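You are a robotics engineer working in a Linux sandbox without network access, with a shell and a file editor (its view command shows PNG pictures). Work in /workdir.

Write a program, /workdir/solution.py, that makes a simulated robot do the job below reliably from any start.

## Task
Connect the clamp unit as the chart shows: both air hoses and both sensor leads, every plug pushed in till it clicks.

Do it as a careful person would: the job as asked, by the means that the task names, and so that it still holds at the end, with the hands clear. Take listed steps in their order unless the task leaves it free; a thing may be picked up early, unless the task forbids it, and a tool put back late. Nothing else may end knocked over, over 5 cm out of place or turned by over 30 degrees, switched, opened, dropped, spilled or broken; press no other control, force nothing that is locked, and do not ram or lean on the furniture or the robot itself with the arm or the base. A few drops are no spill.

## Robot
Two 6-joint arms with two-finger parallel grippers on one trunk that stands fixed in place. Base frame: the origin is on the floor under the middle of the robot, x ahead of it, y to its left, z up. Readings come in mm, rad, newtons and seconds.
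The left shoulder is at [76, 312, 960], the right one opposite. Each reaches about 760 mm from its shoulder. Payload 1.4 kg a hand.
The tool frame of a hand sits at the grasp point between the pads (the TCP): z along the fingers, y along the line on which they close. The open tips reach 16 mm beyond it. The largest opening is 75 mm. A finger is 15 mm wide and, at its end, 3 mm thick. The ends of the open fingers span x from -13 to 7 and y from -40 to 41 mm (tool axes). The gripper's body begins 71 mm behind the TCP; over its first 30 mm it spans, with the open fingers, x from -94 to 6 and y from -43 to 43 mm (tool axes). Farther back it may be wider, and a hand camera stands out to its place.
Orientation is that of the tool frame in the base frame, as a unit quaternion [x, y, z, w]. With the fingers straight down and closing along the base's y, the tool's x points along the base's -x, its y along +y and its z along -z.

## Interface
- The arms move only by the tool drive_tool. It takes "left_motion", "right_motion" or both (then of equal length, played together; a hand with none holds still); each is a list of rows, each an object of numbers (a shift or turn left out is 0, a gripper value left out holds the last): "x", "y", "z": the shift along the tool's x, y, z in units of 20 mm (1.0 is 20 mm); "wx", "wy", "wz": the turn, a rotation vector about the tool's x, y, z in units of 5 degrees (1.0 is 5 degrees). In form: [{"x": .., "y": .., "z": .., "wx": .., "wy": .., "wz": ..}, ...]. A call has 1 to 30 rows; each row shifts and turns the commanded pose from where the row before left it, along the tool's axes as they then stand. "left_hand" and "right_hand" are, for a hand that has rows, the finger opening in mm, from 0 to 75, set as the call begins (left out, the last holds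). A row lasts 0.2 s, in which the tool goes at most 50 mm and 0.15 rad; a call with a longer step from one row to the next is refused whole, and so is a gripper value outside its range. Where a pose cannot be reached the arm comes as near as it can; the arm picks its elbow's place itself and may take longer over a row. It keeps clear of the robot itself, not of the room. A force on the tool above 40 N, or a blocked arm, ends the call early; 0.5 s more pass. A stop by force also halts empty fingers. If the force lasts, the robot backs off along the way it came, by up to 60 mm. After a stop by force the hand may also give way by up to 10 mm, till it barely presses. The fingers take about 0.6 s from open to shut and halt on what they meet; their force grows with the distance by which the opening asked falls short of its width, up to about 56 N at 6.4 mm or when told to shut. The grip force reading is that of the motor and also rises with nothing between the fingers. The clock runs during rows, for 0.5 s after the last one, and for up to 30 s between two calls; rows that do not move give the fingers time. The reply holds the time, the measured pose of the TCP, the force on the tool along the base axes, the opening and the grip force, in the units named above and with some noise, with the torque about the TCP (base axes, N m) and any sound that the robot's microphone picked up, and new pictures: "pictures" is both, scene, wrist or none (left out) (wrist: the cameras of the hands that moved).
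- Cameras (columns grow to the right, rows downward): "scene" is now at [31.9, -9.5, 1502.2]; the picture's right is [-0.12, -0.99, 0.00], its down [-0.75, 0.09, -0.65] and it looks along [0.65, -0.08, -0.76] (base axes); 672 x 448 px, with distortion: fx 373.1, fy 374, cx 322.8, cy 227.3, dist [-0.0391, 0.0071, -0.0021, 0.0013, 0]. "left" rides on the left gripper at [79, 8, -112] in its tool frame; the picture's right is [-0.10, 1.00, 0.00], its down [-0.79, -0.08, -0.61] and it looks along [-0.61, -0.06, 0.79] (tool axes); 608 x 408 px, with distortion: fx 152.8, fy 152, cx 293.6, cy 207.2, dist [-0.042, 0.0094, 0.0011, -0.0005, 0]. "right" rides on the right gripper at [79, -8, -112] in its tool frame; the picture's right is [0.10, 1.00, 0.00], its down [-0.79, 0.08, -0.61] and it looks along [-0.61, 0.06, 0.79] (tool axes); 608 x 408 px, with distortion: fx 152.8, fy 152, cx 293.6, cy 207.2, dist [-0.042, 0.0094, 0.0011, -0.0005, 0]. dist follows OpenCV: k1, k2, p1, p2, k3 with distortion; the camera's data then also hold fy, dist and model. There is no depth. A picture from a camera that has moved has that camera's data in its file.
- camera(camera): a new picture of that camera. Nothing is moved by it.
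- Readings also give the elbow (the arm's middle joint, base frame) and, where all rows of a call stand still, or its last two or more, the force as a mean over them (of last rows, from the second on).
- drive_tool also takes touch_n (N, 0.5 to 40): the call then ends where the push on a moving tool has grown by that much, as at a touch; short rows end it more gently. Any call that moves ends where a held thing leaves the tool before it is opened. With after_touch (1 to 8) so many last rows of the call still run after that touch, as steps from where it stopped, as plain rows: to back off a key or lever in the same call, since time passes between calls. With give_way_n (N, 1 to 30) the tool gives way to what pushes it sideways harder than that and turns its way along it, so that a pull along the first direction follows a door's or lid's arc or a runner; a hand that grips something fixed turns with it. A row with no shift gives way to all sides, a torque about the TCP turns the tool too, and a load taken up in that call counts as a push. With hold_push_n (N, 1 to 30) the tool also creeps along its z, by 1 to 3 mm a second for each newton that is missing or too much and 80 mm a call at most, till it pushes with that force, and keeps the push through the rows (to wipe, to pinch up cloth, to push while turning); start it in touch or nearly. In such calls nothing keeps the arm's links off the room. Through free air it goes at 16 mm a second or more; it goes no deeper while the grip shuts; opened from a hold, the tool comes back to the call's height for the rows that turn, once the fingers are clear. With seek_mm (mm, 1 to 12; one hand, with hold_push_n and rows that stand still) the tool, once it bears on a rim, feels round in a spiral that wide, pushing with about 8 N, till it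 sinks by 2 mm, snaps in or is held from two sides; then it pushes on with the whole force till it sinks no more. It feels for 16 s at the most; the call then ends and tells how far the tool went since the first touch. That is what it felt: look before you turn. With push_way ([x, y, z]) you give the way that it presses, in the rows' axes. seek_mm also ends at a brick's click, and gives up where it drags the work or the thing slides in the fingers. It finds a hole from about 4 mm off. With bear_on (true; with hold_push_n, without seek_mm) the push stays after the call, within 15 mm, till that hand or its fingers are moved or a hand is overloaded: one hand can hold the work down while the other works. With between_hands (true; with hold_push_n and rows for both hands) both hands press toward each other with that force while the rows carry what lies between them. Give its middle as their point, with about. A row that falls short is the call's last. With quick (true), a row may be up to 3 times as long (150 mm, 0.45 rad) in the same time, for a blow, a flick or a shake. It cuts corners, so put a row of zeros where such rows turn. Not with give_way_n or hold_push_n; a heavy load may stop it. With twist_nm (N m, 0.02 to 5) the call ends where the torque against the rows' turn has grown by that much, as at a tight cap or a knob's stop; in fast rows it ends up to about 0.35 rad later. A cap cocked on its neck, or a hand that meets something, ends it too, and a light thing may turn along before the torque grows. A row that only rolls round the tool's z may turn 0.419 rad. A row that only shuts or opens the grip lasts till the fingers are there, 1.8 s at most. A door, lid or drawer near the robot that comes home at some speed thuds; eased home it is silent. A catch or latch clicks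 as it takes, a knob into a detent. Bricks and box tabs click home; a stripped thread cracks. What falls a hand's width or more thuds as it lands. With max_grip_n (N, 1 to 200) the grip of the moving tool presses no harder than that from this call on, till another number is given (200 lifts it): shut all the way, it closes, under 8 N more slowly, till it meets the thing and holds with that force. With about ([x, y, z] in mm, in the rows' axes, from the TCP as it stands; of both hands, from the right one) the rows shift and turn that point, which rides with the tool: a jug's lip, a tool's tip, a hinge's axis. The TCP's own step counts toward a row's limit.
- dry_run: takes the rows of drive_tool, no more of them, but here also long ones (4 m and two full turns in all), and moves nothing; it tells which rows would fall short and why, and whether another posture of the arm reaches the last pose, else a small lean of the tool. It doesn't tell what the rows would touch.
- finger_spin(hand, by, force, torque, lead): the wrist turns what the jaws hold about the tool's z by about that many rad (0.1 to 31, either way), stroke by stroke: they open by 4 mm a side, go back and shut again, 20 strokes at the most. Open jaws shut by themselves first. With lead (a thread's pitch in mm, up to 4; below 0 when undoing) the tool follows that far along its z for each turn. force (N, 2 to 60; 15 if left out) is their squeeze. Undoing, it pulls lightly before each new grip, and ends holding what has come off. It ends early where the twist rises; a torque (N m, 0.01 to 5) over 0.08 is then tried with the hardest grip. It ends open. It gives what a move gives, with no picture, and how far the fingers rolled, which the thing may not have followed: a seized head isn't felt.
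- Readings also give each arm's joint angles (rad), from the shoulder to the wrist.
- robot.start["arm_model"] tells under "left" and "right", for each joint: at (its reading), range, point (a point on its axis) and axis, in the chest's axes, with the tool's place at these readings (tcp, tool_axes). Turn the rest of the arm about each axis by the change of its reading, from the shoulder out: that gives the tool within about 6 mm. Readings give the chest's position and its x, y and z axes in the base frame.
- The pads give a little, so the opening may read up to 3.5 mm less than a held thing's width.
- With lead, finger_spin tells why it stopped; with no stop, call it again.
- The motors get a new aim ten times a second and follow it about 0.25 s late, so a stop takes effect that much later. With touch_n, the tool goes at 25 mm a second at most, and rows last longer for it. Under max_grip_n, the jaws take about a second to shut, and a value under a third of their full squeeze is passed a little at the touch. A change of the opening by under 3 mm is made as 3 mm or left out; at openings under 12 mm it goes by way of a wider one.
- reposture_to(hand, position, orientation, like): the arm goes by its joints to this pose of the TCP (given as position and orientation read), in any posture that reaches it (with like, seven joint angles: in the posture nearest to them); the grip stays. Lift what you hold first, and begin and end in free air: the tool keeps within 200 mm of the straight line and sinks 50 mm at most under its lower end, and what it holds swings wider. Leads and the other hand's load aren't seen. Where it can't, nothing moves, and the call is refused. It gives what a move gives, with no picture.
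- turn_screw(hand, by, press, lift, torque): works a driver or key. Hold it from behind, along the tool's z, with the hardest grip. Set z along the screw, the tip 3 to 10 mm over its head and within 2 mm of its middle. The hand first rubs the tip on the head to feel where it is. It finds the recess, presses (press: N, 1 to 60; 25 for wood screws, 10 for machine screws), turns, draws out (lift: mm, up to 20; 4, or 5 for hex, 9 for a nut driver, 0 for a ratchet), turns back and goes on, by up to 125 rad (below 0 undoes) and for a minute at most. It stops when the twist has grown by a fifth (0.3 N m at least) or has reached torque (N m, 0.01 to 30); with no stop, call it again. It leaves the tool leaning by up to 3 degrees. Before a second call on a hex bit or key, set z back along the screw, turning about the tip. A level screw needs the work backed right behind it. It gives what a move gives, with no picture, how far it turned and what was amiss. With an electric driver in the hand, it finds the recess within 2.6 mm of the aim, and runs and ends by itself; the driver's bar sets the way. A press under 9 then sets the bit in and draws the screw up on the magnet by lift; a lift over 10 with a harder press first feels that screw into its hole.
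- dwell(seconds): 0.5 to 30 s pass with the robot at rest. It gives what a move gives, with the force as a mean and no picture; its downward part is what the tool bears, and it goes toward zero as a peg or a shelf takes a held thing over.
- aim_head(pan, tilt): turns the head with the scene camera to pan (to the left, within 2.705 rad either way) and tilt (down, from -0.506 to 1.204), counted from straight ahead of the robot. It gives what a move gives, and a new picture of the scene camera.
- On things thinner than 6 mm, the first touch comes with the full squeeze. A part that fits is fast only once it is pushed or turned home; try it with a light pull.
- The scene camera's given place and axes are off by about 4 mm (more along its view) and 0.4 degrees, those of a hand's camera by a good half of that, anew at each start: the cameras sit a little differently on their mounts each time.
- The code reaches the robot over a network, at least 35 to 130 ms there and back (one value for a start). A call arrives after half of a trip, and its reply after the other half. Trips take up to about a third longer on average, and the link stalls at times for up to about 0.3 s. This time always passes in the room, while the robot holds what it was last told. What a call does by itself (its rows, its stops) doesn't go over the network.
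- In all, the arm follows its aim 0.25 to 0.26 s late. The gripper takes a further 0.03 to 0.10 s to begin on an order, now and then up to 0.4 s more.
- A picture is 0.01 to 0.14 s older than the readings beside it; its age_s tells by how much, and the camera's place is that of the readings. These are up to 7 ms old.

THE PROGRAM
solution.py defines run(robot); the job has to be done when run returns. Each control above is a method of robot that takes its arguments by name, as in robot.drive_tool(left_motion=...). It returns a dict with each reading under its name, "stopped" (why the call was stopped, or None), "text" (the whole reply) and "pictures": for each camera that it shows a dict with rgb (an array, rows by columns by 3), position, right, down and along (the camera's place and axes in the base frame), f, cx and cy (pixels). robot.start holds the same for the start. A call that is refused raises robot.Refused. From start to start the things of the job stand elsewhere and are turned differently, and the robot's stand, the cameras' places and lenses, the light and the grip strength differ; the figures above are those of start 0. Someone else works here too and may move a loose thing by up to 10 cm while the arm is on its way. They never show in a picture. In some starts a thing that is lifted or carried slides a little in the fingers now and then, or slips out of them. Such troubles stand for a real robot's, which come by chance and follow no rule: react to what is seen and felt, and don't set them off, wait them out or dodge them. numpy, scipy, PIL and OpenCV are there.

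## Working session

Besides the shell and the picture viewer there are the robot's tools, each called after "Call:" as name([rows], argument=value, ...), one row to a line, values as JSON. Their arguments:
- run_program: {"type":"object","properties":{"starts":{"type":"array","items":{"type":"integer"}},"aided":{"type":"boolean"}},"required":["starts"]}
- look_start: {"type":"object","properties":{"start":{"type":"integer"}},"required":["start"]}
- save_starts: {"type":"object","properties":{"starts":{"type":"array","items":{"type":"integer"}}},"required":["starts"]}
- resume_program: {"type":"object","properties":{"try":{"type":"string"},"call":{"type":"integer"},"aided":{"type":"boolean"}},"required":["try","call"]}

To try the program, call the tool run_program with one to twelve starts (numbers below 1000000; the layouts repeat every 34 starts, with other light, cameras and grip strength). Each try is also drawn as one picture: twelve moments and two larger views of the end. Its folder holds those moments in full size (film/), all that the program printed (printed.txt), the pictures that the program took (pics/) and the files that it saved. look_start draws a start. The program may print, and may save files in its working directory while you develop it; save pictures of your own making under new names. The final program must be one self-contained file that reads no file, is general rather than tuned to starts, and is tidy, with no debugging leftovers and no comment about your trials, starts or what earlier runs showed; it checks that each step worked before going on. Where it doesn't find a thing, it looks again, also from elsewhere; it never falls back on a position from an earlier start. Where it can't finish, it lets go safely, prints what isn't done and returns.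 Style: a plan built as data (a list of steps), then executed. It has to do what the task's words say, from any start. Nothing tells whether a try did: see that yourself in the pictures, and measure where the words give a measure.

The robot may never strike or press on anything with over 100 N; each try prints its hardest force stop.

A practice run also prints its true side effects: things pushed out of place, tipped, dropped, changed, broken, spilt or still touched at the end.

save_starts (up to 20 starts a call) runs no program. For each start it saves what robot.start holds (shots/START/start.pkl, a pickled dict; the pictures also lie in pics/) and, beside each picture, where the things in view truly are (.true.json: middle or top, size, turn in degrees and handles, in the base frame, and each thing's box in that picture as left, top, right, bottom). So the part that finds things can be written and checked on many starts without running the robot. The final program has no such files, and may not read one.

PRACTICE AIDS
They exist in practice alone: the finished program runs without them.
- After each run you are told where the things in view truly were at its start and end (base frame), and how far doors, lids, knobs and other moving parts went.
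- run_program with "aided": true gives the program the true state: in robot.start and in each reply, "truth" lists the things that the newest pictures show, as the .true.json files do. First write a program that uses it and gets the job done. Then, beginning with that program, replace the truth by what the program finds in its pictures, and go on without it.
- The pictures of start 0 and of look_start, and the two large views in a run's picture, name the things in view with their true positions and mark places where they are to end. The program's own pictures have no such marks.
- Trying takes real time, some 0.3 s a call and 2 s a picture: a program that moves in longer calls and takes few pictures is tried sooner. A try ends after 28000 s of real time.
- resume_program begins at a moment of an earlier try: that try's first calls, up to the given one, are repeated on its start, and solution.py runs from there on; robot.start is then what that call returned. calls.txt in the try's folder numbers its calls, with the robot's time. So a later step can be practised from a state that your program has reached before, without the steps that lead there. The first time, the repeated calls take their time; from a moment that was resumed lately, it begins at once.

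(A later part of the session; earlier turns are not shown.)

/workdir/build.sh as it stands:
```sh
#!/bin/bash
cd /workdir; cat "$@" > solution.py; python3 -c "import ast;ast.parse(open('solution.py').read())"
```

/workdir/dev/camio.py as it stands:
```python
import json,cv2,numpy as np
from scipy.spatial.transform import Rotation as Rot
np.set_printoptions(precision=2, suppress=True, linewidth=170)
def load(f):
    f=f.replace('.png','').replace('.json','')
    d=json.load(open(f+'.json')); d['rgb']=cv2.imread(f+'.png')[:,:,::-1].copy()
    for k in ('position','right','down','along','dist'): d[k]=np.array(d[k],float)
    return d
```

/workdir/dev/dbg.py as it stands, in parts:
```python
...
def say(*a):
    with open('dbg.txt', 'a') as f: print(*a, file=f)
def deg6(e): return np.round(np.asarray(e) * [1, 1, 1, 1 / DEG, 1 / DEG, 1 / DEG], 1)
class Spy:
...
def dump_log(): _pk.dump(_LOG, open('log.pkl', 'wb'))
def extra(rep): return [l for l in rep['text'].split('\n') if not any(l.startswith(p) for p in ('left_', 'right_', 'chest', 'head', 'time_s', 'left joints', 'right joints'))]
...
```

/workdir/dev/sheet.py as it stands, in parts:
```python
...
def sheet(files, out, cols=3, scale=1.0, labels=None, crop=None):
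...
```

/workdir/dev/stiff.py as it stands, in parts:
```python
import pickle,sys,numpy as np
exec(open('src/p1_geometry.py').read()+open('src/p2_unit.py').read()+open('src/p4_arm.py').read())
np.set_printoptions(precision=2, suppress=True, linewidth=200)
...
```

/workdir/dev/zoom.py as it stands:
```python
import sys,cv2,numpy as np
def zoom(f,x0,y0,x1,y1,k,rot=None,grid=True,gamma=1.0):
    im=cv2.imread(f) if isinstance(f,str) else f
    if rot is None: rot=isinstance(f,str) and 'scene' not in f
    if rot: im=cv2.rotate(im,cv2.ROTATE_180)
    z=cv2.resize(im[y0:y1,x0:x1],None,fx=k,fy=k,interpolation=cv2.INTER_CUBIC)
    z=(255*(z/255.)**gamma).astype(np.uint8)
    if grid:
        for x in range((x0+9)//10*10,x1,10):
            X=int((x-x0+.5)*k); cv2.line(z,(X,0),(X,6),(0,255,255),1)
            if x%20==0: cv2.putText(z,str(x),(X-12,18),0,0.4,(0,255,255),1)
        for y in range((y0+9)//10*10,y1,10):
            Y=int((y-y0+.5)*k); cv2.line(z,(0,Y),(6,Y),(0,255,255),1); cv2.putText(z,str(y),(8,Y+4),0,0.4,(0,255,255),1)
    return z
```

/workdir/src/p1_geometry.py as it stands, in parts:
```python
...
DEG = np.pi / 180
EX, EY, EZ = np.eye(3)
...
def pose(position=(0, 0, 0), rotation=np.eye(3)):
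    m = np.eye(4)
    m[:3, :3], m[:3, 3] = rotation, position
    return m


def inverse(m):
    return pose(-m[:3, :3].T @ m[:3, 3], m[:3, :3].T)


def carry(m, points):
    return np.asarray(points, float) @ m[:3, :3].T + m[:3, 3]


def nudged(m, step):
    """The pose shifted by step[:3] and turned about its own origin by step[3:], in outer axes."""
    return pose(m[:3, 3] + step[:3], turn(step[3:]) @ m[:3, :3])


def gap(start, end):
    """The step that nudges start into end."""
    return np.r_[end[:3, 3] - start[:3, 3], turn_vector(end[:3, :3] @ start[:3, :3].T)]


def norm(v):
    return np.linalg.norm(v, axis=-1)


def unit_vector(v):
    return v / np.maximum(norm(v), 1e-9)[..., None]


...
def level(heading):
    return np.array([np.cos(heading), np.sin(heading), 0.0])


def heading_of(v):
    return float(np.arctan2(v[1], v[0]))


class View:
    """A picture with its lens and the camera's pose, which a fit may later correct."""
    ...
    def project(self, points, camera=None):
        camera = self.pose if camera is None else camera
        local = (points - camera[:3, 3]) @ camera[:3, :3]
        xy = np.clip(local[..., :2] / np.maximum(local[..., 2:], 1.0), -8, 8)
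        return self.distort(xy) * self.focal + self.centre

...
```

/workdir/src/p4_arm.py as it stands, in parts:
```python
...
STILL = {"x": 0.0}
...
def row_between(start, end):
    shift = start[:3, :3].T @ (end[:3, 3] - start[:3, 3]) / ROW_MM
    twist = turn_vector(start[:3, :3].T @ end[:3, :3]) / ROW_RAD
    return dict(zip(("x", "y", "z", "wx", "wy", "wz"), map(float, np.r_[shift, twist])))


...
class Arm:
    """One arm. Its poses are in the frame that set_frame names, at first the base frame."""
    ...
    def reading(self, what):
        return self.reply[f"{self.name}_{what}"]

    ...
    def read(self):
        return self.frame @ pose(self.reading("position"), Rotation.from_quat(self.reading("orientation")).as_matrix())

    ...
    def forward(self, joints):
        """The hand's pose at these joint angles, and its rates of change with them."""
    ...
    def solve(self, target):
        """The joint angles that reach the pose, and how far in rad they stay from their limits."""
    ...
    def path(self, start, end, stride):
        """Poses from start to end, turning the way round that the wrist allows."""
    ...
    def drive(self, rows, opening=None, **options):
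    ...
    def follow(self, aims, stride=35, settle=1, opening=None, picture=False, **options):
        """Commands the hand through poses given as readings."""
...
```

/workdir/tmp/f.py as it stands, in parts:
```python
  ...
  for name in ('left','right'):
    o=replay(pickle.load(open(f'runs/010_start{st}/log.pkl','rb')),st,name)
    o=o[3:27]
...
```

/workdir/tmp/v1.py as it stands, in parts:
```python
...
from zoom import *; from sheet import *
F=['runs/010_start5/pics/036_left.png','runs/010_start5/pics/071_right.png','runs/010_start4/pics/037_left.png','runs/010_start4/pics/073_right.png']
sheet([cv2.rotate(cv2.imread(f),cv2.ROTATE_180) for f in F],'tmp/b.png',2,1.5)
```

View /workdir/tmp/b.png

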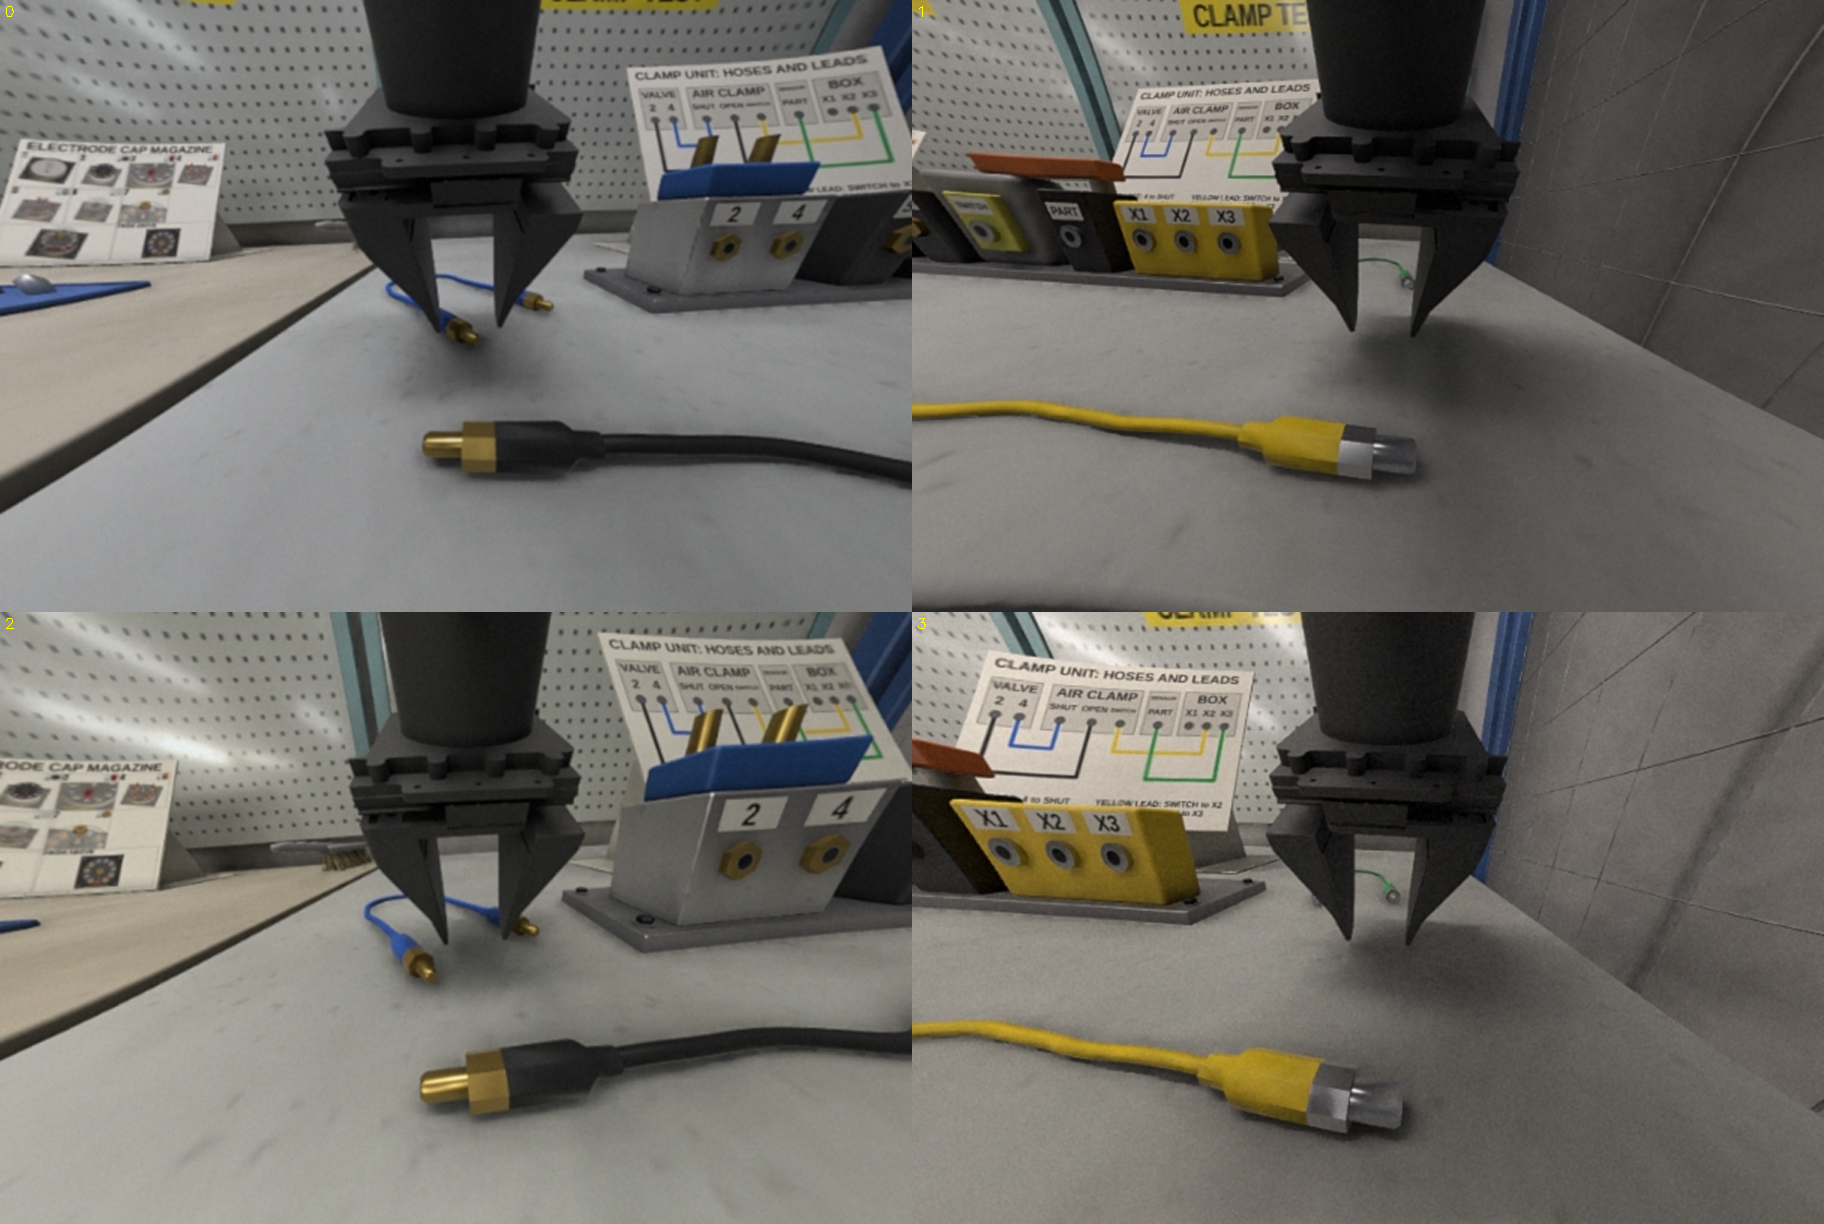

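```bash
cd /workdir && export OMP_NUM_THREADS=1 && cat > tmp/v2.py <<'E'
import sys,pickle; sys.path.insert(0,'dev')
exec(open('src/p1_geometry.py').read()+open('src/p2_unit.py').read())
from camio import load; from sheet import sheet
ims=[]
for st,f,n,col,side in ((5,'036_left',30,'black',1),(4,'037_left',31,'black',1),(5,'071_right',59,'yellow',-1),(4,'073_right',60,'yellow',-1)):
    d=f'runs/010_start{st}/'; U,T=pickle.load(open(d+'U.pk','rb')); p=load(d+'pics/'+f); v=View(p); v.pose=pickle.load(open(d+f'pose{n}.pk','rb'))
    t=sorted([t for t in T if 'plug' in t['name'] and col in t['name']],key=lambda t:-side*t['centre'][1])[0]
    c=carry(inverse(U),t['centre']); c[2]=7.2; ax=level((t['yaw']+90*side)*DEG-heading_of(U[:3,0]))
    w=unit_vector(np.cross(ax,c-v.pose[:3,3])); w*=np.sign(w[2])
    k=16; S,W=np.meshgrid(np.arange(-45,45,1/k),np.arange(14,-14,-1/k))
    px=v.project(c+S[...,None]*ax+W[...,None]*w).astype(np.float32)
    im=cv2.remap(p['rgb'][:,:,::-1].copy(),px[...,0],px[...,1],cv2.INTER_CUBIC); im=(255*(im/255.)**0.7).astype(np.uint8)
    for s in range(-45,45,1):
        cv2.line(im,((s+45)*k,0),((s+45)*k,14 if s%5==0 else 6),(0,0,255),1)
        if s%5==0: cv2.putText(im,str(s),((s+45)*k-8,30),0,0.5,(0,0,255),1)
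    for s in range(-14,14): 
        for x0 in (0,1420): cv2.line(im,(x0,(14-s)*k),(x0+(20 if s%5==0 else 8),(14-s)*k),(0,0,255),1)
    ims.append(im)
sheet(ims,'tmp/b.png',1)
E
python3 tmp/v2.py
```

```text
(no output)
```

View /workdir/tmp/b.png

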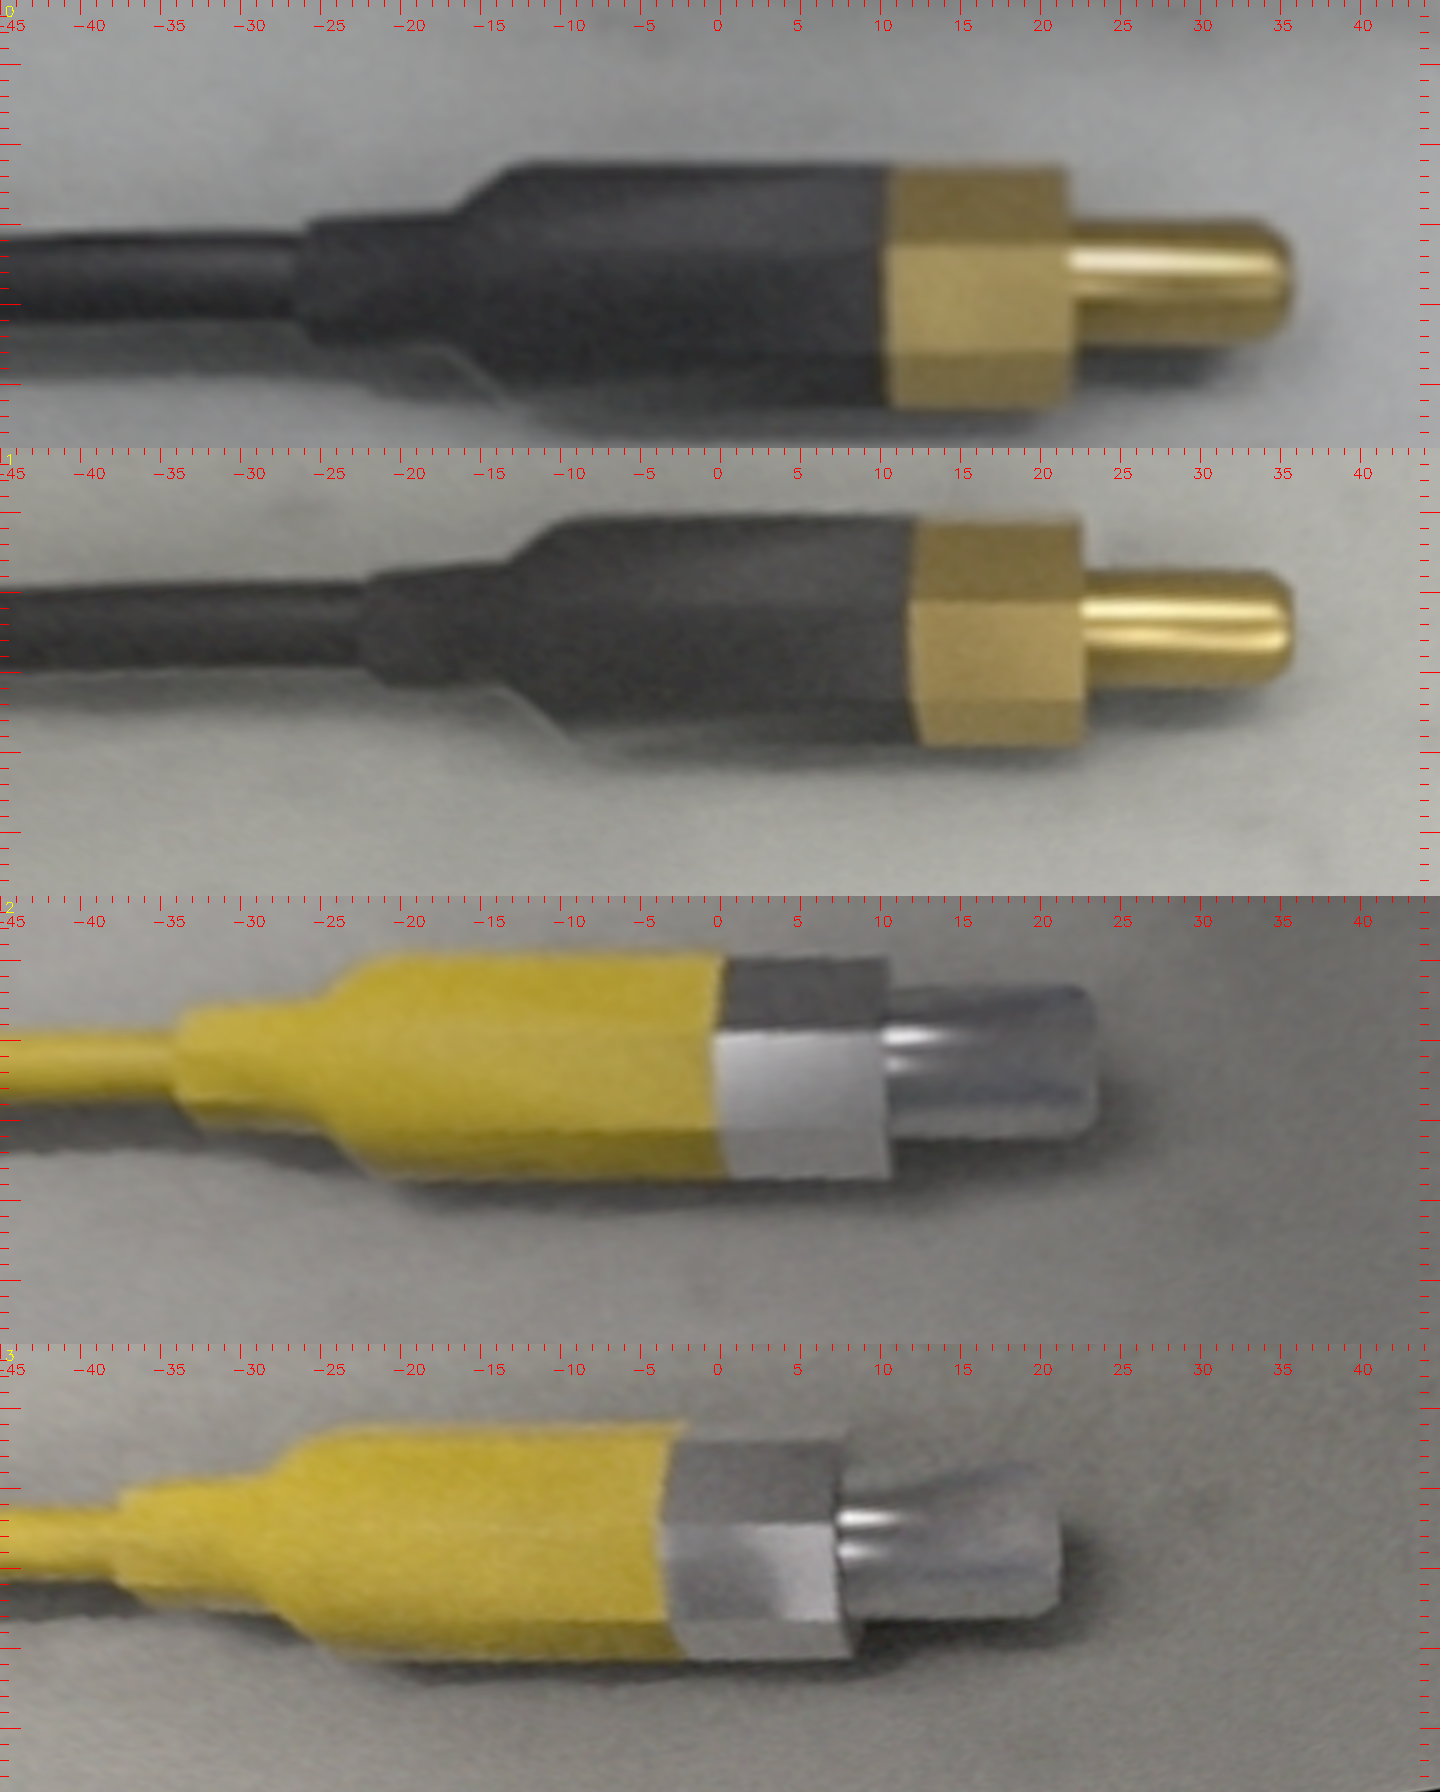

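```bash
cd /workdir && cat > dev/x2.py <<'E'
STIFF = np.array([180, 270, 275, 13.3, 13.9, 12]) * 1000.0
PLAY = np.array([0.1, 0.25, 0.2, 0.7, 0.6, 0.6]) * DEG
def run(robot):
    robot = Spy(robot)
    try:
        s = _pk.load(open('/workdir/shots/5/start.pkl','rb'))
        class R: start = s
        a = Arm(R, 'left')
        a.robot = robot; a.reply = robot.start
        a.command = nudged(a.read, -np.array([3.0, 0.6, 0.2, 0.1*DEG, -0.4*DEG, 0.3*DEG]))
        ref = nudged(a.read, np.r_[8.3, 0, 0, 0, 0, 0])
        def plug(): return [(t['centre'], t['yaw'], t['tilt']) for t in robot.truth if t['name'] == 'black hose plug'][0]
        def rep(tag):
            r = a.reply
            say(tag, r['time_s'], deg6(gap(ref, a.read)), r['left_contact_force'], r['left_wrist_torque'], extra(r), plug() if r.get('pictures') else '')
        def joints_of(m):
            q = a.joints; tgt = nudged(a.forward(q)[0], gap(a.read, m))
            for _ in range(5):
                mm, J = a.forward(q); q = q + np.linalg.solve(J, gap(mm, tgt))
            return q, J
        def pose_of(q): return nudged(a.read, gap(a.forward(a.joints)[0], a.forward(q)[0]))
        q, J = joints_of(ref); sign = np.sign(np.linalg.solve(J, np.r_[1., 0, 0, 0, 0, 0])); lag = sign * PLAY
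        def place(goal):
            nonlocal lag
            for i in range(4):
                q, J = joints_of(goal); qb, _ = joints_of(nudged(goal, np.r_[-4, 0, 0, 0, 0, 0]))
                back = pose_of(qb + lag - 2.2 * sign * PLAY); fwd = pose_of(q + lag)
                a.follow([back, back, back], settle=0, stride=10) if False else None
                poses = [a.command] + a.path(a.command, back, 8) + [back] + a.path(back, fwd, 3) + [fwd]
                a.command = fwd; a.drive([row_between(p, n) for p, n in zip(poses, poses[1:])])
                e = gap(a.read, goal); say('   place', deg6(e), lag / DEG)
                lag = lag + joints_of(goal)[0] - joints_of(a.read)[0]
                if norm(e[1:3]) < 0.4: break
        for dy, dz in ((0, 0), (1, 0), (2, 0), (3, 0), (1, 1), (1, -1), (1, 2), (1, -2), (-1, 0)):
            say('====', dy, dz)
            goal = nudged(ref, np.r_[-4, dy, dz, 0, 0, 0]); place(goal)
            for k in range(6):
                e = gap(a.read, goal); e[0] = 0
                q, J = joints_of(a.command)
                blocked = a.reading('contact_force')[0] < -3.5
                step = np.linalg.solve(J, e * 0.5 + np.r_[2.5, 0, 0, 0, 0, 0]) if not blocked else J[0] * 1.5 / STIFF + np.linalg.solve(J, e * 0.5)
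                a.follow([pose_of(q + step)], stride=3, settle=1, picture=k == 5); rep('  step')
                if gap(ref, a.read)[0] > 5: break
            a.follow([pose_of(joints_of(nudged(goal, np.r_[-4, 0, 0, 0, 0, 0]))[0] + lag - 2 * sign * PLAY)], stride=4); rep('  back')
    finally: dump_log()
E
./build.sh src/p1_geometry.py src/p2_unit.py src/p4_arm.py dev/dbg.py dev/x2.py
```

```text
(no output)
```

Call:
resume_program(try="006_start5", call=16, aided=true)

```text
start 5: the program ran to its end; ended at 177 s after 89 calls; force stops 0; side effects: cu black a is still touched; picture: runs/011_start5/film.png
truly, at the start (base frame, mm): blue air hose middle [553.0, 425.0, 744.0]; blue hose plug middle [452.0, 401.0, 747.0], turned -55.0 degrees; blue hose plug middle [495.0, 339.0, 747.0], turned -55.0 degrees; black air hose middle [344.0, 190.0, 744.0]; black hose plug middle [362.0, 379.0, 747.0], turned -5.0 degrees; black hose plug middle [327.0, 2.0, 747.0], turned -5.0 degrees; yellow sensor lead middle [318.0, -306.0, 744.0]; yellow sensor plug middle [322.0, -116.0, 747.0], turned -1.0 degrees; yellow sensor plug middle [314.0, -495.0, 747.0], turned -1.0 degrees; green sensor lead middle [631.0, -476.0, 744.0]; green sensor plug middle [530.0, -448.0, 747.0], turned -84.0 degrees; green sensor plug middle [538.0, -524.0, 747.0], turned -84.0 degrees
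truly, at the end (base frame, mm): blue air hose middle [553.0, 425.0, 744.0]; blue hose plug middle [452.0, 401.0, 747.0], turned -55.0 degrees; blue hose plug middle [495.0, 339.0, 747.0], turned -55.0 degrees; black air hose middle [308.0, 101.0, 758.0]; black hose plug middle [434.0, 196.0, 790.0], turned -85.0 degrees; black hose plug middle [285.0, -73.0, 747.0], turned -174.0 degrees; yellow sensor lead middle [318.0, -306.0, 744.0]; yellow sensor plug middle [322.0, -116.0, 747.0], turned -1.0 degrees; yellow sensor plug middle [314.0, -495.0, 747.0], turned -1.0 degrees; green sensor lead middle [631.0, -476.0, 744.0]; green sensor plug middle [530.0, -448.0, 747.0], turned -84.0 degrees; green sensor plug middle [538.0, -524.0, 747.0], turned -84.0 degrees
```

```bash
cd /workdir && cat runs/011_start5/dbg.txt | sed 's/  */ /g'
```

```text
==== 0 0
 place [-0.9 0. 0.3 0. -0. -0.1] [-0.1 0.25 -0.2 0.7 -0.6 -0.6 ]
 step 37.2 [-0.6 0.2 -0.2 -0. 0. 0.1] [-2.7, 0.5, 2.4] [-0.02, -0.11, 0.06] [] 
 step 38.2 [-0.3 0.1 -0.1 0.1 0.6 0. ] [-3.9, 1.0, 3.7] [0.0, -0.14, 0.04] [] 
 step 39.6 [0.5 0.4 0. 0. 0.5 0. ] [-5.6, 0.7, 5.6] [0.0, -0.26, 0.02] [] 
 step 41.0 [ 0.7 0.7 -0.1 0.1 -0. -0.2] [-4.3, -0.4, 5.8] [-0.04, -0.21, 0.06] [] 
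 step 42.5 [ 1.9 0.4 0.4 0.1 -0.3 -0.2] [-4.2, 1.5, -0.9] [-0.02, 0.09, 0.05] [] 
 step 43.9 [ 3. -0.2 0.9 0.1 -0.4 -0.2] [-7.3, 1.6, 0.0] [-0.01, 0.07, 0.01] [] ([440.0, 195.0, 790.0], -89.0, 91)
 back 46.5 [-4.4 0.5 0.5 -0.1 -0.9 0.1] [-0.3, 1.2, -1.4] [0.0, 0.01, 0.01] [] 
==== 1 0
 place [-0.2 -0.4 1.1 0.2 -0. 0.2] [-0.05 0.06 0. 0.69 -0.6 -0.67]
 place [-0.5 0.4 -1.2 -0.3 -0.1 0.1] [ 0.14 -0.09 -0.14 1.07 -0.28 -0.43]
 place [ 1.2 0.1 0.1 0.3 -0.1 -0.2] [ 0. -0.09 0.3 0.46 -0.49 -0.41]
 step 54.7 [-2.2 0. 0.2 -0.3 0. 0.1] [-2.1, 0.3, 0.3] [0.06, 0.0, 0.02] [] 
 step 55.7 [-0.5 0.3 0.2 -0.1 0.1 0.1] [-2.4, 0.1, 0.9] [0.0, -0.04, 0.01] [] 
 step 56.7 [-0.1 0.8 0.1 -0. 0.5 0.1] [-4.3, -1.3, 2.8] [0.0, -0.11, 0.01] [] 
 step 58.1 [ 0.4 1.2 -0.3 -0.2 0.3 -0.2] [-4.0, -0.8, 6.7] [0.0, -0.28, 0.02] [] 
 step 59.5 [ 0.6 0.9 0.1 0.1 0.1 -0.3] [-4.2, -0.1, 4.8] [-0.02, -0.14, 0.03] [] 
 step 60.9 [ 1.4 1.3 0.1 -0.1 0. -0.1] [-5.0, -0.6, 5.5] [-0.05, -0.13, 0.02] [] ([438.0, 195.0, 789.0], -89.0, 91)
 back 63.2 [-7.1 1.3 0. 0.1 -0.8 0. ] [1.2, -0.1, -1.5] [0.0, 0.01, 0.02] [] 
==== 2 0
 place [-0.6 -0.1 -1.6 0. 0.3 -0.1] [ 0.05 0.07 0.05 0.48 -0.28 -0.65]
 place [-0.1 0.1 0.8 0. 0.4 0. ] [ 0.06 0.35 0.03 0.47 -0.37 -0.72]
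 place [-1. 0.7 -0.5 -0.3 -0.5 -0.1] [-0. 0.36 -0.39 1.21 -0.5 -0.73]
 place [ 0.9 -0.2 -0.1 0.2 -0. 0.2] [-0.16 -0.04 0.59 0.07 -0.76 -0.86]
 step 73.7 [-3.5 2.5 -0.9 -0.2 0.1 -0.2] [-2.2, -0.1, 0.2] [0.0, -0.07, 0.05] [] 
 step 74.8 [-0.7 1.9 0.2 -0.3 0.2 -0.3] [-1.7, -0.1, 0.8] [0.04, -0.04, -0.01] [] 
 step 75.8 [-0.5 0.4 -0.4 -0.2 0.3 -0.4] [-3.7, 0.1, 4.4] [-0.04, -0.19, 0.03] [] 
 step 77.2 [ 0.2 1.7 0. -0.2 0.2 -0.2] [-1.7, -1.5, 3.9] [0.0, -0.13, -0.03] [] 
 step 78.2 [ 0.2 1.3 -0.4 -0.2 0.5 -0.3] [-6.8, 1.7, 4.5] [-0.06, -0.16, 0.01] [] 
 step 79.6 [ 0.7 1.5 0.2 -0.1 0.5 -0.2] [-4.4, 0.7, 4.0] [-0.02, -0.07, 0.0] [] ([438.0, 195.0, 790.0], -90.0, 90)
 back 81.7 [-6.9 1.8 -0.1 0.3 -0.7 0.1] [1.3, -0.1, -0.4] [-0.02, 0.02, -0.03] [] 
==== 3 0
 place [-0.7 0. 0.2 0. 0. 0. ] [-0.06 0.17 0.28 0.24 -0.48 -0.71]
 step 84.9 [-1.9 3.4 -0.3 0. 0.1 0. ] [-2.2, -0.3, 0.4] [0.0, -0.04, 0.06] [] 
 step 85.9 [-1.6 2.4 -0.7 -0.1 0.5 -0.1] [-2.2, 0.8, -0.2] [0.01, -0.01, 0.03] [] 
 step 87.0 [ 0.1 1.4 -0.2 -0.4 0.6 -0.4] [-5.0, -0.2, 5.2] [0.0, -0.17, 0.0] [] 
 step 88.4 [ 0.3 1.4 0. -0.3 0.3 -0.3] [-2.6, -0.6, 4.4] [0.0, -0.17, 0.02] [] 
 step 89.4 [ 0.8 2.2 -0.5 -0.2 0.5 -0.4] [-8.4, 0.1, 5.9] [-0.04, -0.24, 0.04] [] 
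 step 90.8 [ 1.1 1.7 0.1 -0.2 0.5 -0.4] [-4.8, -0.6, 2.9] [-0.05, -0.05, 0.02] [] ([438.0, 195.0, 790.0], -90.0, 90)
 back 92.9 [-7.7 3.8 -0.1 0.1 -0.8 0.1] [0.5, 0.6, -0.4] [0.05, 0.03, -0.02] [] 
==== 1 1
 place [ 0.5 0.4 -1.4 0.1 0.2 0.1] [-0.02 0.03 0.44 0.24 -0.46 -0.68]
 place [ 0. 0.4 0.6 -0.1 0.1 -0.3] [-0.1 0.45 0.13 0.39 -0.43 -0.62]
 place [-0.4 -0.1 -0.2 0.1 -0.1 0.1] [-0.24 0.36 0.05 0.61 -0.69 -0.93]
 step 101.0 [-1.4 0.2 1.3 -0.1 0.2 -0.1] [-1.5, 0.4, -0.1] [0.02, -0.02, 0.05] [] 
 step 102.0 [-0.3 1.3 0.7 -0.2 0.4 -0.2] [-1.7, -0.1, -0.1] [-0.03, -0.05, 0.02] [] 
 step 103.0 [ 0. 0.7 0.4 -0.2 0.7 -0.3] [-2.0, 0.6, -1.6] [-0.01, 0.0, -0.01] [] 
 step 104.1 [ 0.7 0.5 0.8 0.1 1.2 -0.3] [-3.0, 0.9, 0.6] [-0.05, -0.01, 0.01] [] 
 step 105.1 [ 0.8 1.5 0.4 0. 1.1 -0.1] [-3.9, -0.8, 3.7] [0.0, -0.08, 0.05] [] 
 step 106.5 [ 1.1 1. 0.3 0. 0.5 -0.1] [-3.5, 0.4, 5.7] [-0.03, -0.16, 0.05] [] ([439.0, 195.0, 790.0], -90.0, 90)
 back 108.3 [-5.3 0.9 2.3 -0. -0.8 0.1] [1.1, 0.1, -0.7] [0.01, 0.01, -0.03] [] 
==== 1 -1
 place [-0.4 -0.5 -0.3 0.1 0.2 0. ] [-0.13 0.3 0.23 0.43 -0.47 -0.76]
 place [ 0.4 0.4 -1. -0.1 -0.5 0.1] [-0.01 0.45 -0.01 0.81 -0.37 -0.64]
 place [-0.8 0.3 0.6 -0.1 0.3 0.1] [-0.08 0.41 0.55 -0.21 -0.36 -0.63]
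 place [-0.2 0.2 -0.5 -0. -0.2 0. ] [-0.18 0.26 0.5 0.21 -0.55 -0.55]
 step 118.9 [-2.4 1.4 -1.1 0. 0.3 -0. ] [-1.3, 0.4, -0.4] [0.01, -0.03, 0.07] [] 
 step 120.0 [-1.6 1.6 -1.3 -0. 0.3 0.1] [-0.5, -0.4, 0.3] [0.02, 0.0, 0.04] [] 
 step 121.0 [-1.3 1.4 -1.7 0. 0.7 0. ] [-4.5, 0.9, 3.9] [0.02, -0.2, 0.03] [] 
 step 122.4 [-0.7 1.6 -1.1 0.1 0.5 0. ] [-2.1, -0.8, 3.8] [0.0, -0.12, 0.03] [] 
 step 123.4 [-0.6 1.5 -1.4 0.1 0.7 0. ] [-7.1, 0.5, 3.2] [0.03, -0.15, 0.05] [] 
 step 124.9 [-0.3 1.7 -1.2 0.1 0.3 0. ] [-4.7, -0.9, 4.8] [0.0, -0.14, -0.01] [] ([437.0, 196.0, 788.0], -89.0, 91)
 back 126.9 [-6.9 0.6 -0.2 -0.1 -0.9 0.1] [1.8, -0.8, -1.1] [0.0, 0.02, -0.02] [] 
==== 1 2
 place [ 0.4 0.2 -0.4 0. 0.1 -0.1] [-0.17 0.2 0.84 -0.29 -0.49 -0.57]
 place [-0.3 -1. -0.8 0.1 0.1 -0.1] [-0.24 0.38 0.64 -0.15 -0.59 -0.73]
 place [-0.4 0.6 0.4 0.1 -0.3 0.1] [-0.03 0.6 0.49 -0.03 -0.44 -0.65]
 place [-0.3 -0.5 -0.7 -0.1 0.1 -0.1] [ 0.01 0.3 0.94 -0.46 -0.21 -0.58]
 step 137.4 [-1.8 2.2 2.2 0. -0. -0.1] [-1.1, 0.8, -0.2] [0.03, 0.02, 0.03] [] 
 step 138.4 [-1.1 1.4 0.8 0.1 0.4 -0.1] [-1.6, -0.1, 0.5] [0.0, -0.04, 0.07] [] 
 step 139.5 [-0.2 0.5 0.5 0.1 0.6 -0.2] [-2.0, 0.5, -0.7] [-0.02, -0.06, 0.02] [] 
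 step 140.5 [ 0. 1.1 0.5 0.1 0.9 -0.2] [-1.5, -0.2, 0.1] [-0.01, -0.01, 0.02] [] 
 step 141.5 [ 0.7 0.6 1.1 0.3 1.1 -0.2] [-0.9, 1.3, -0.2] [-0.02, 0.02, 0.01] [] 
 step 142.6 [ 1.1 1.5 0.6 -0.1 1.1 -0. ] [-1.4, -1.3, 1.9] [-0.01, -0.03, 0.02] [] ([439.0, 195.0, 790.0], -91.0, 90)
 back 144.2 [-8.3 0.6 2.2 0.1 -0.1 0. ] [1.5, -0.8, -1.6] [-0.04, 0.0, 0.0] [] 
==== 1 -2
 place [ 0.7 1.5 -0.2 0. 0.3 0. ] [ 0.03 0.42 0.93 -0.51 -0.36 -0.63]
 place [-0.3 -0.9 -0.8 0.1 -0.1 -0.1] [-0.29 0.6 0.64 -0.19 -0.58 -0.89]
 place [-0.9 -0.1 0.6 -0.2 0. 0.2] [-0.05 0.7 0.77 -0.47 -0.36 -0.82]
 place [ 0.9 0.6 -0.4 -0.2 0.1 -0.2] [-0.05 0.44 0.98 -0.44 -0.41 -0.57]
 step 154.8 [-2.1 0.6 -2.5 0.1 -0. 0. ] [-0.3, 1.2, -0.2] [0.0, -0.04, 0.08] [] 
 step 155.8 [-1.6 0.9 -2.3 0.1 0.4 -0.2] [-3.3, 0.6, 2.5] [0.0, -0.11, 0.02] [] 
 step 156.8 [-1.6 1.4 -2.1 0.2 0.7 -0.2] [-4.7, 0.6, 3.9] [-0.03, -0.23, 0.06] [] 
 step 158.2 [-0.8 1.3 -1.4 -0. 0.7 -0.2] [-3.6, 0.7, 2.8] [0.03, -0.16, 0.0] [] 
 step 159.7 [-0.5 1.2 -1.7 -0.1 0.2 -0.3] [-5.3, -0.4, 6.1] [0.02, -0.24, 0.08] [] 
 step 161.1 [ 0.1 1.3 -1.3 -0.1 0.2 -0.3] [-8.1, 1.2, 2.0] [-0.03, -0.06, 0.01] [] ([437.0, 195.0, 788.0], -89.0, 91)
 back 163.3 [-4.5 0.3 -1.1 -0. -0.9 -0. ] [1.3, -0.5, -1.3] [0.0, 0.04, 0.01] [] 
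==== -1 0
 place [ 0. 1. -0.2 0.2 -0.1 0.2] [-0.32 0.62 0.8 -0.44 -0.81 -0.87]
 place [-0.4 0. 0.2 -0.2 0.1 0.1] [-0.36 0.59 0.94 -0.59 -0.55 -0.85]
 step 169.0 [-1.6 -0.6 -0.1 0.2 -0.3 0.2] [-1.2, 1.2, 0.1] [0.04, -0.04, 0.01] [] 
 step 170.1 [-0.3 0.5 -0.1 -0.2 0.5 -0.2] [-2.5, 0.7, 1.9] [-0.03, -0.06, 0.04] [] 
 step 171.1 [ 0. -0.3 -0.3 0.1 0.8 -0.2] [-4.2, 1.9, 3.7] [-0.04, -0.15, 0.08] [] 
 step 172.5 [ 0.3 -0.7 0. 0.2 0.5 -0.2] [-1.3, 0.3, 6.0] [-0.01, -0.16, 0.05] [] 
 step 173.5 [ 0.7 0.2 -0.1 0.1 0.6 -0.1] [-5.1, 2.2, 3.0] [-0.03, -0.1, 0.03] [] 
 step 174.9 [ 1.7 0.1 0.2 0.1 0.5 -0.1] [-4.1, 1.6, 0.9] [-0.03, 0.02, 0.04] [] ([439.0, 195.0, 790.0], -89.0, 91)
 back 177.0 [-5. -0.8 1.2 -0.2 -0.8 0.2] [0.3, 0.3, -1.0] [-0.01, -0.01, -0.03] [] 
```

```bash
cd /workdir && python3 - <<'E'
s=open('dev/x2.py').read()
i=s.index("        for dy, dz in")
s=s[:i]+'''        goal = nudged(ref, np.r_[-4, 1, 0.5, 0, 0, 0]); place(goal)
        tip = inverse(a.read)[:3, :3] @ np.array([40, 0, -7.5])
        for k in range(2):
            e = gap(a.read, goal); e[0] = 0
            a.follow([nudged(a.command, e * 0.5 + np.r_[2.5, 0, 0, 0, 0, 0])], stride=3, settle=3); rep('  step')
        def step(f, tag):
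            q, J = joints_of(a.command); _, J = a.forward(a.joints)
            F = -np.array(a.reply.get('left_mean force') or a.reading('contact_force'))
            dF = (f * EX - F) * [0.8, 0.7, 0.7]
            w = gap(a.read, goal)[3:] * 0.7; arm = a.read[:3, :3] @ tip
            move = np.r_[-np.cross(w, arm), w]
            dq = np.linalg.solve(J, move) + J.T @ np.r_[dF, 0, 0, 0] / STIFF
            a.follow([pose_of(q + dq)], stride=6, settle=3, picture=True); say(a.reply.get('left_mean force'), end=' ') if False else None
            rep('%s %d %s' % (tag, f, a.reply.get('left_mean force')))
            return 'heard' in a.reply['text'] or a.reply['stopped']
        for f in (4, 5, 6, 7, 8, 9, 10, 11, 12, 13, 14, 16, 18, 20, 22):
            if step(f, 'push'): break
        if not a.reply['stopped']:
            for f in (6, 2, 0, -3, -6, -9, -3, 0, 0): step(f, 'ease')
        a.drive([STILL] * 4, opening=35, pictures='wrist'); rep('open')
        a.follow([nudged(a.command, np.r_[-10, 0, 60, 0, 0, 0])], picture=True); rep('away')
    finally: dump_log()
'''
open('dev/x2.py','w').write(s)
E
./build.sh src/p1_geometry.py src/p2_unit.py src/p4_arm.py dev/dbg.py dev/x2.py
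```

```text
(no output)
```

Call:
resume_program(try="006_start5", call=16, aided=true)

```text
start 5: the program ran to its end; ended at 85 s after 29 calls; force stops 0; side effects: cu black a on the floor; cu black b on the floor; picture: runs/012_start5/film.png
truly, at the start (base frame, mm): blue air hose middle [553.0, 425.0, 744.0]; blue hose plug middle [452.0, 401.0, 747.0], turned -55.0 degrees; blue hose plug middle [495.0, 339.0, 747.0], turned -55.0 degrees; black air hose middle [344.0, 190.0, 744.0]; black hose plug middle [362.0, 379.0, 747.0], turned -5.0 degrees; black hose plug middle [327.0, 2.0, 747.0], turned -5.0 degrees; yellow sensor lead middle [318.0, -306.0, 744.0]; yellow sensor plug middle [322.0, -116.0, 747.0], turned -1.0 degrees; yellow sensor plug middle [314.0, -495.0, 747.0], turned -1.0 degrees; green sensor lead middle [631.0, -476.0, 744.0]; green sensor plug middle [530.0, -448.0, 747.0], turned -84.0 degrees; green sensor plug middle [538.0, -524.0, 747.0], turned -84.0 degrees
truly, at the end (base frame, mm): blue air hose middle [553.0, 425.0, 744.0]; blue hose plug middle [452.0, 401.0, 747.0], turned -55.0 degrees; blue hose plug middle [495.0, 339.0, 747.0], turned -55.0 degrees; yellow sensor lead middle [318.0, -306.0, 744.0]; yellow sensor plug middle [322.0, -116.0, 747.0], turned -1.0 degrees; yellow sensor plug middle [314.0, -495.0, 747.0], turned -1.0 degrees; green sensor lead middle [631.0, -476.0, 744.0]; green sensor plug middle [530.0, -448.0, 747.0], turned -84.0 degrees; green sensor plug middle [538.0, -524.0, 747.0], turned -84.0 degrees
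```

```bash
cd /workdir && cat runs/012_start5/dbg.txt | sed 's/  */ /g'
```

```text
 place [-1. 0.1 0.3 0. 0.3 -0.1] [-0.1 0.25 -0.2 0.7 -0.6 -0.6 ]
 step 37.6 [-1.4 1.3 0.4 -0. -0.1 0.1] [-1.9, 0.1, 1.0] [0.01, -0.06, 0.07] [] 
 step 39.0 [-0.3 0.7 0.4 -0.2 0.7 -0.3] [-2.2, 0.3, 1.8] [0.0, -0.11, 0.03] [] 
push 4 [-3.9, 0.36, 6.17] 40.6 [ 0.1 0. 0. -0.1 0.3 -0.4] [-4.6, 1.1, 4.6] [-0.02, -0.24, 0.01] [] ([438.0, 195.0, 790.0], -90.0, 90)
push 5 [-0.58, -0.25, -0.85] 42.5 [ 1.7 0.4 1. -0.2 -0.2 -0.2] [0.0, -0.3, -1.4] [-0.04, 0.07, 0.0] [] ([439.0, 195.0, 790.0], -89.0, 91)
push 6 [-7.14, 1.52, -5.23] 44.5 [ 3. 0. 2.2 -0.1 -0.1 -0.3] [-8.1, 1.3, -4.4] [-0.01, 0.21, 0.03] [] ([439.0, 195.0, 790.0], -90.0, 90)
push 7 [-3.17, -0.26, -2.5] 46.1 [ 2.5 1.1 1.3 0.1 -0.1 0. ] [-3.5, -0.5, -1.5] [0.01, 0.17, 0.01] [] ([439.0, 195.0, 790.0], -90.0, 90)
push 8 [-6.66, -1.59, -2.66] 48.0 [ 4.4 1.4 1.7 0.2 -0.5 0.2] [-6.7, -1.6, -3.3] [0.02, 0.21, -0.03] [] ([440.0, 195.0, 790.0], -89.0, 90)
push 9 [-8.42, 0.37, -4.9] 49.6 [ 7.6 1.2 1.7 -0.1 -0.8 0.1] [-8.5, 0.7, -4.3] [0.03, 0.23, 0.0] [] ([443.0, 195.0, 790.0], -89.0, 91)
push 10 [-10.84, 0.88, -2.52] 51.1 [ 8. 0.8 1.7 -0.3 -0.6 0.2] [-10.3, 0.6, -2.9] [-0.01, 0.13, -0.01] [] ([444.0, 195.0, 790.0], -90.0, 90)
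push 11 [-11.02, 0.7, 0.08] 52.5 [ 8. 1. 1.7 -0. 0. 0.1] [-10.1, 0.3, 0.4] [-0.04, 0.06, 0.03] [] ([444.0, 195.0, 790.0], -91.0, 90)
push 12 [-9.71, -0.73, 0.25] 54.0 [ 8.3 1.6 1.6 0.2 -0. 0.3] [-11.2, -0.1, 0.3] [-0.01, 0.09, -0.03] [] ([444.0, 195.0, 790.0], -91.0, 90)
push 13 [-14.1, 1.06, 0.11] 55.8 [ 9.7 1.1 2.1 0.2 -0.3 0.3] [-14.2, 0.7, 0.9] [-0.05, 0.08, 0.01] [] ([444.0, 195.0, 790.0], -91.0, 90)
push 14 [-13.02, -1.55, 1.25] 57.3 [ 9.9 1.7 2.3 -0.2 -0.1 0.2] [-12.7, -1.1, 0.3] [-0.01, 0.03, -0.02] [] ([445.0, 195.0, 790.0], -91.0, 90)
push 16 [-12.99, 0.57, -1.95] 59.1 [10.5 1.1 2.9 -0.3 -0.2 0.2] [-12.9, 0.3, -2.0] [-0.02, 0.2, 0.0] [] ([445.0, 195.0, 790.0], -91.0, 90)
push 18 [-17.36, 0.46, -5.22] 61.0 [11.9 1.6 3.4 -0.2 -0.5 0.2] [-17.9, 0.8, -6.1] [-0.02, 0.32, 0.02] [] ([445.0, 195.0, 790.0], -91.0, 90)
push 20 [-21.01, -0.17, -0.31] 62.4 [12.8 1.9 3.3 -0.1 -0.1 0.2] [-20.9, -0.6, -0.5] [-0.02, 0.1, -0.03] [] ([446.0, 195.0, 790.0], -92.0, 89)
push 22 [-20.98, 0.27, -1.69] 63.8 [13.1 1.7 3.6 0.1 -0.3 0.1] [-21.1, 0.3, -1.1] [-0.05, 0.22, 0.02] [] ([446.0, 195.0, 790.0], -92.0, 89)
ease 6 [-8.69, -1.74, 2.44] 67.3 [ 9.5 2.4 1.7 0.2 0.8 -0.4] [-7.8, -1.3, 3.2] [-0.03, -0.01, -0.02] [] ([446.0, 195.0, 790.0], -93.0, 89)
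ease 2 [-3.86, -0.1, 6.82] 69.4 [ 8. 1.2 0.8 0.1 0.6 -0.6] [-3.4, -0.3, 6.6] [-0.01, -0.24, 0.0] [] ([446.0, 195.0, 790.0], -92.0, 90)
ease 0 [-0.44, -0.34, 2.6] 70.9 [ 7.3 0.1 1. 0.1 0.2 -0.7] [-0.1, 0.3, 1.3] [-0.02, -0.1, 0.0] [] ([446.0, 195.0, 790.0], -91.0, 90)
ease -3 [0.42, 0.45, -0.05] 72.6 [ 4.8 -1. 0.7 0.1 0.5 -0.7] [-0.7, 0.5, -0.5] [0.01, 0.01, -0.02] [] ([444.0, 195.0, 790.0], -91.0, 90)
ease -6 [2.14, 0.15, 4.13] 74.7 [ 2.2 -1.4 -0.6 0.3 0.8 -0.1] [1.3, 0.4, 4.2] [-0.01, -0.2, -0.01] [] ([443.0, 195.0, 790.0], -90.0, 90)
ease -9 [0.11, -0.39, 0.04] 76.8 [-36.9 7.6 -11.1 1.9 9.1 -0.5] [-1.1, 1.3, -0.1] [-0.01, -0.01, -0.05] [] ([400.0, 203.0, 777.0], -110.0, 82)
ease -3 [1.15, -0.46, -1.17] 78.6 [-54.3 9.2 -20. 1. 6.7 -0.8] [1.4, 0.3, -1.6] [0.05, 0.0, 0.0] [] ([384.0, 205.0, 768.0], -104.0, 85)
ease 0 [1.36, -0.16, -1.24] 80.6 [-53.4 7.3 -21.8 -0.5 1.9 -0.2] [1.2, 0.2, -0.8] [0.0, 0.02, -0.08] [] ([385.0, 203.0, 767.0], -92.0, 89)
ease 0 [1.19, -0.44, -1.34] 82.3 [-50.7 6.6 -21.7 -0.4 -0.4 0. ] [1.0, -0.8, -1.1] [0.03, 0.03, 0.02] [] ([388.0, 202.0, 767.0], -87.0, 92)
open 83.9 [-48.5 5.7 -20.6 -0.3 -1.1 -0.1] [1.8, -0.1, -1.5] [-0.03, 0.04, -0.02] ['heard: thud, thud, thud'] ([-45.0, 290.0, 11.0], -148.0, 74)
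away 85.1 [-56.3 4. 40.5 -0.6 -2.1 -0.1] [-0.4, 0.3, -0.9] [-0.03, -0.02, -0.06] [] ([-45.0, 290.0, 11.0], -148.0, 74)
```

```bash
cd /workdir && export OMP_NUM_THREADS=1 && ls runs/012_start5/pics/*.png | xargs -n1 basename | tr '\n' ' '; cat > tmp/v1.py <<'E'
import sys,glob; sys.path.insert(0,'dev')
from zoom import *; from sheet import *
F=sorted(glob.glob('runs/012_start5/pics/*left.png'))
N=(1,6,7,11,15,17)
ims=[zoom(F[n],275,170,355,250,7,grid=False,gamma=0.55) for n in N]
sheet(ims,'tmp/b.png',3,1,labels=N)
E
python3 tmp/v1.py
```

```text
023_left.png 028_left.png 029_left.png 030_left.png 032_left.png 033_left.png 034_left.png 036_left.png 037_left.png 038_left.png 039_left.png 041_left.png 042_left.png 043_left.png 045_left.png 046_left.png 047_left.png 049_left.png 050_left.png 051_left.png 053_left.png 054_left.png 055_left.png 057_left.png 058_left.png 059_left.png 061_left.png 
```

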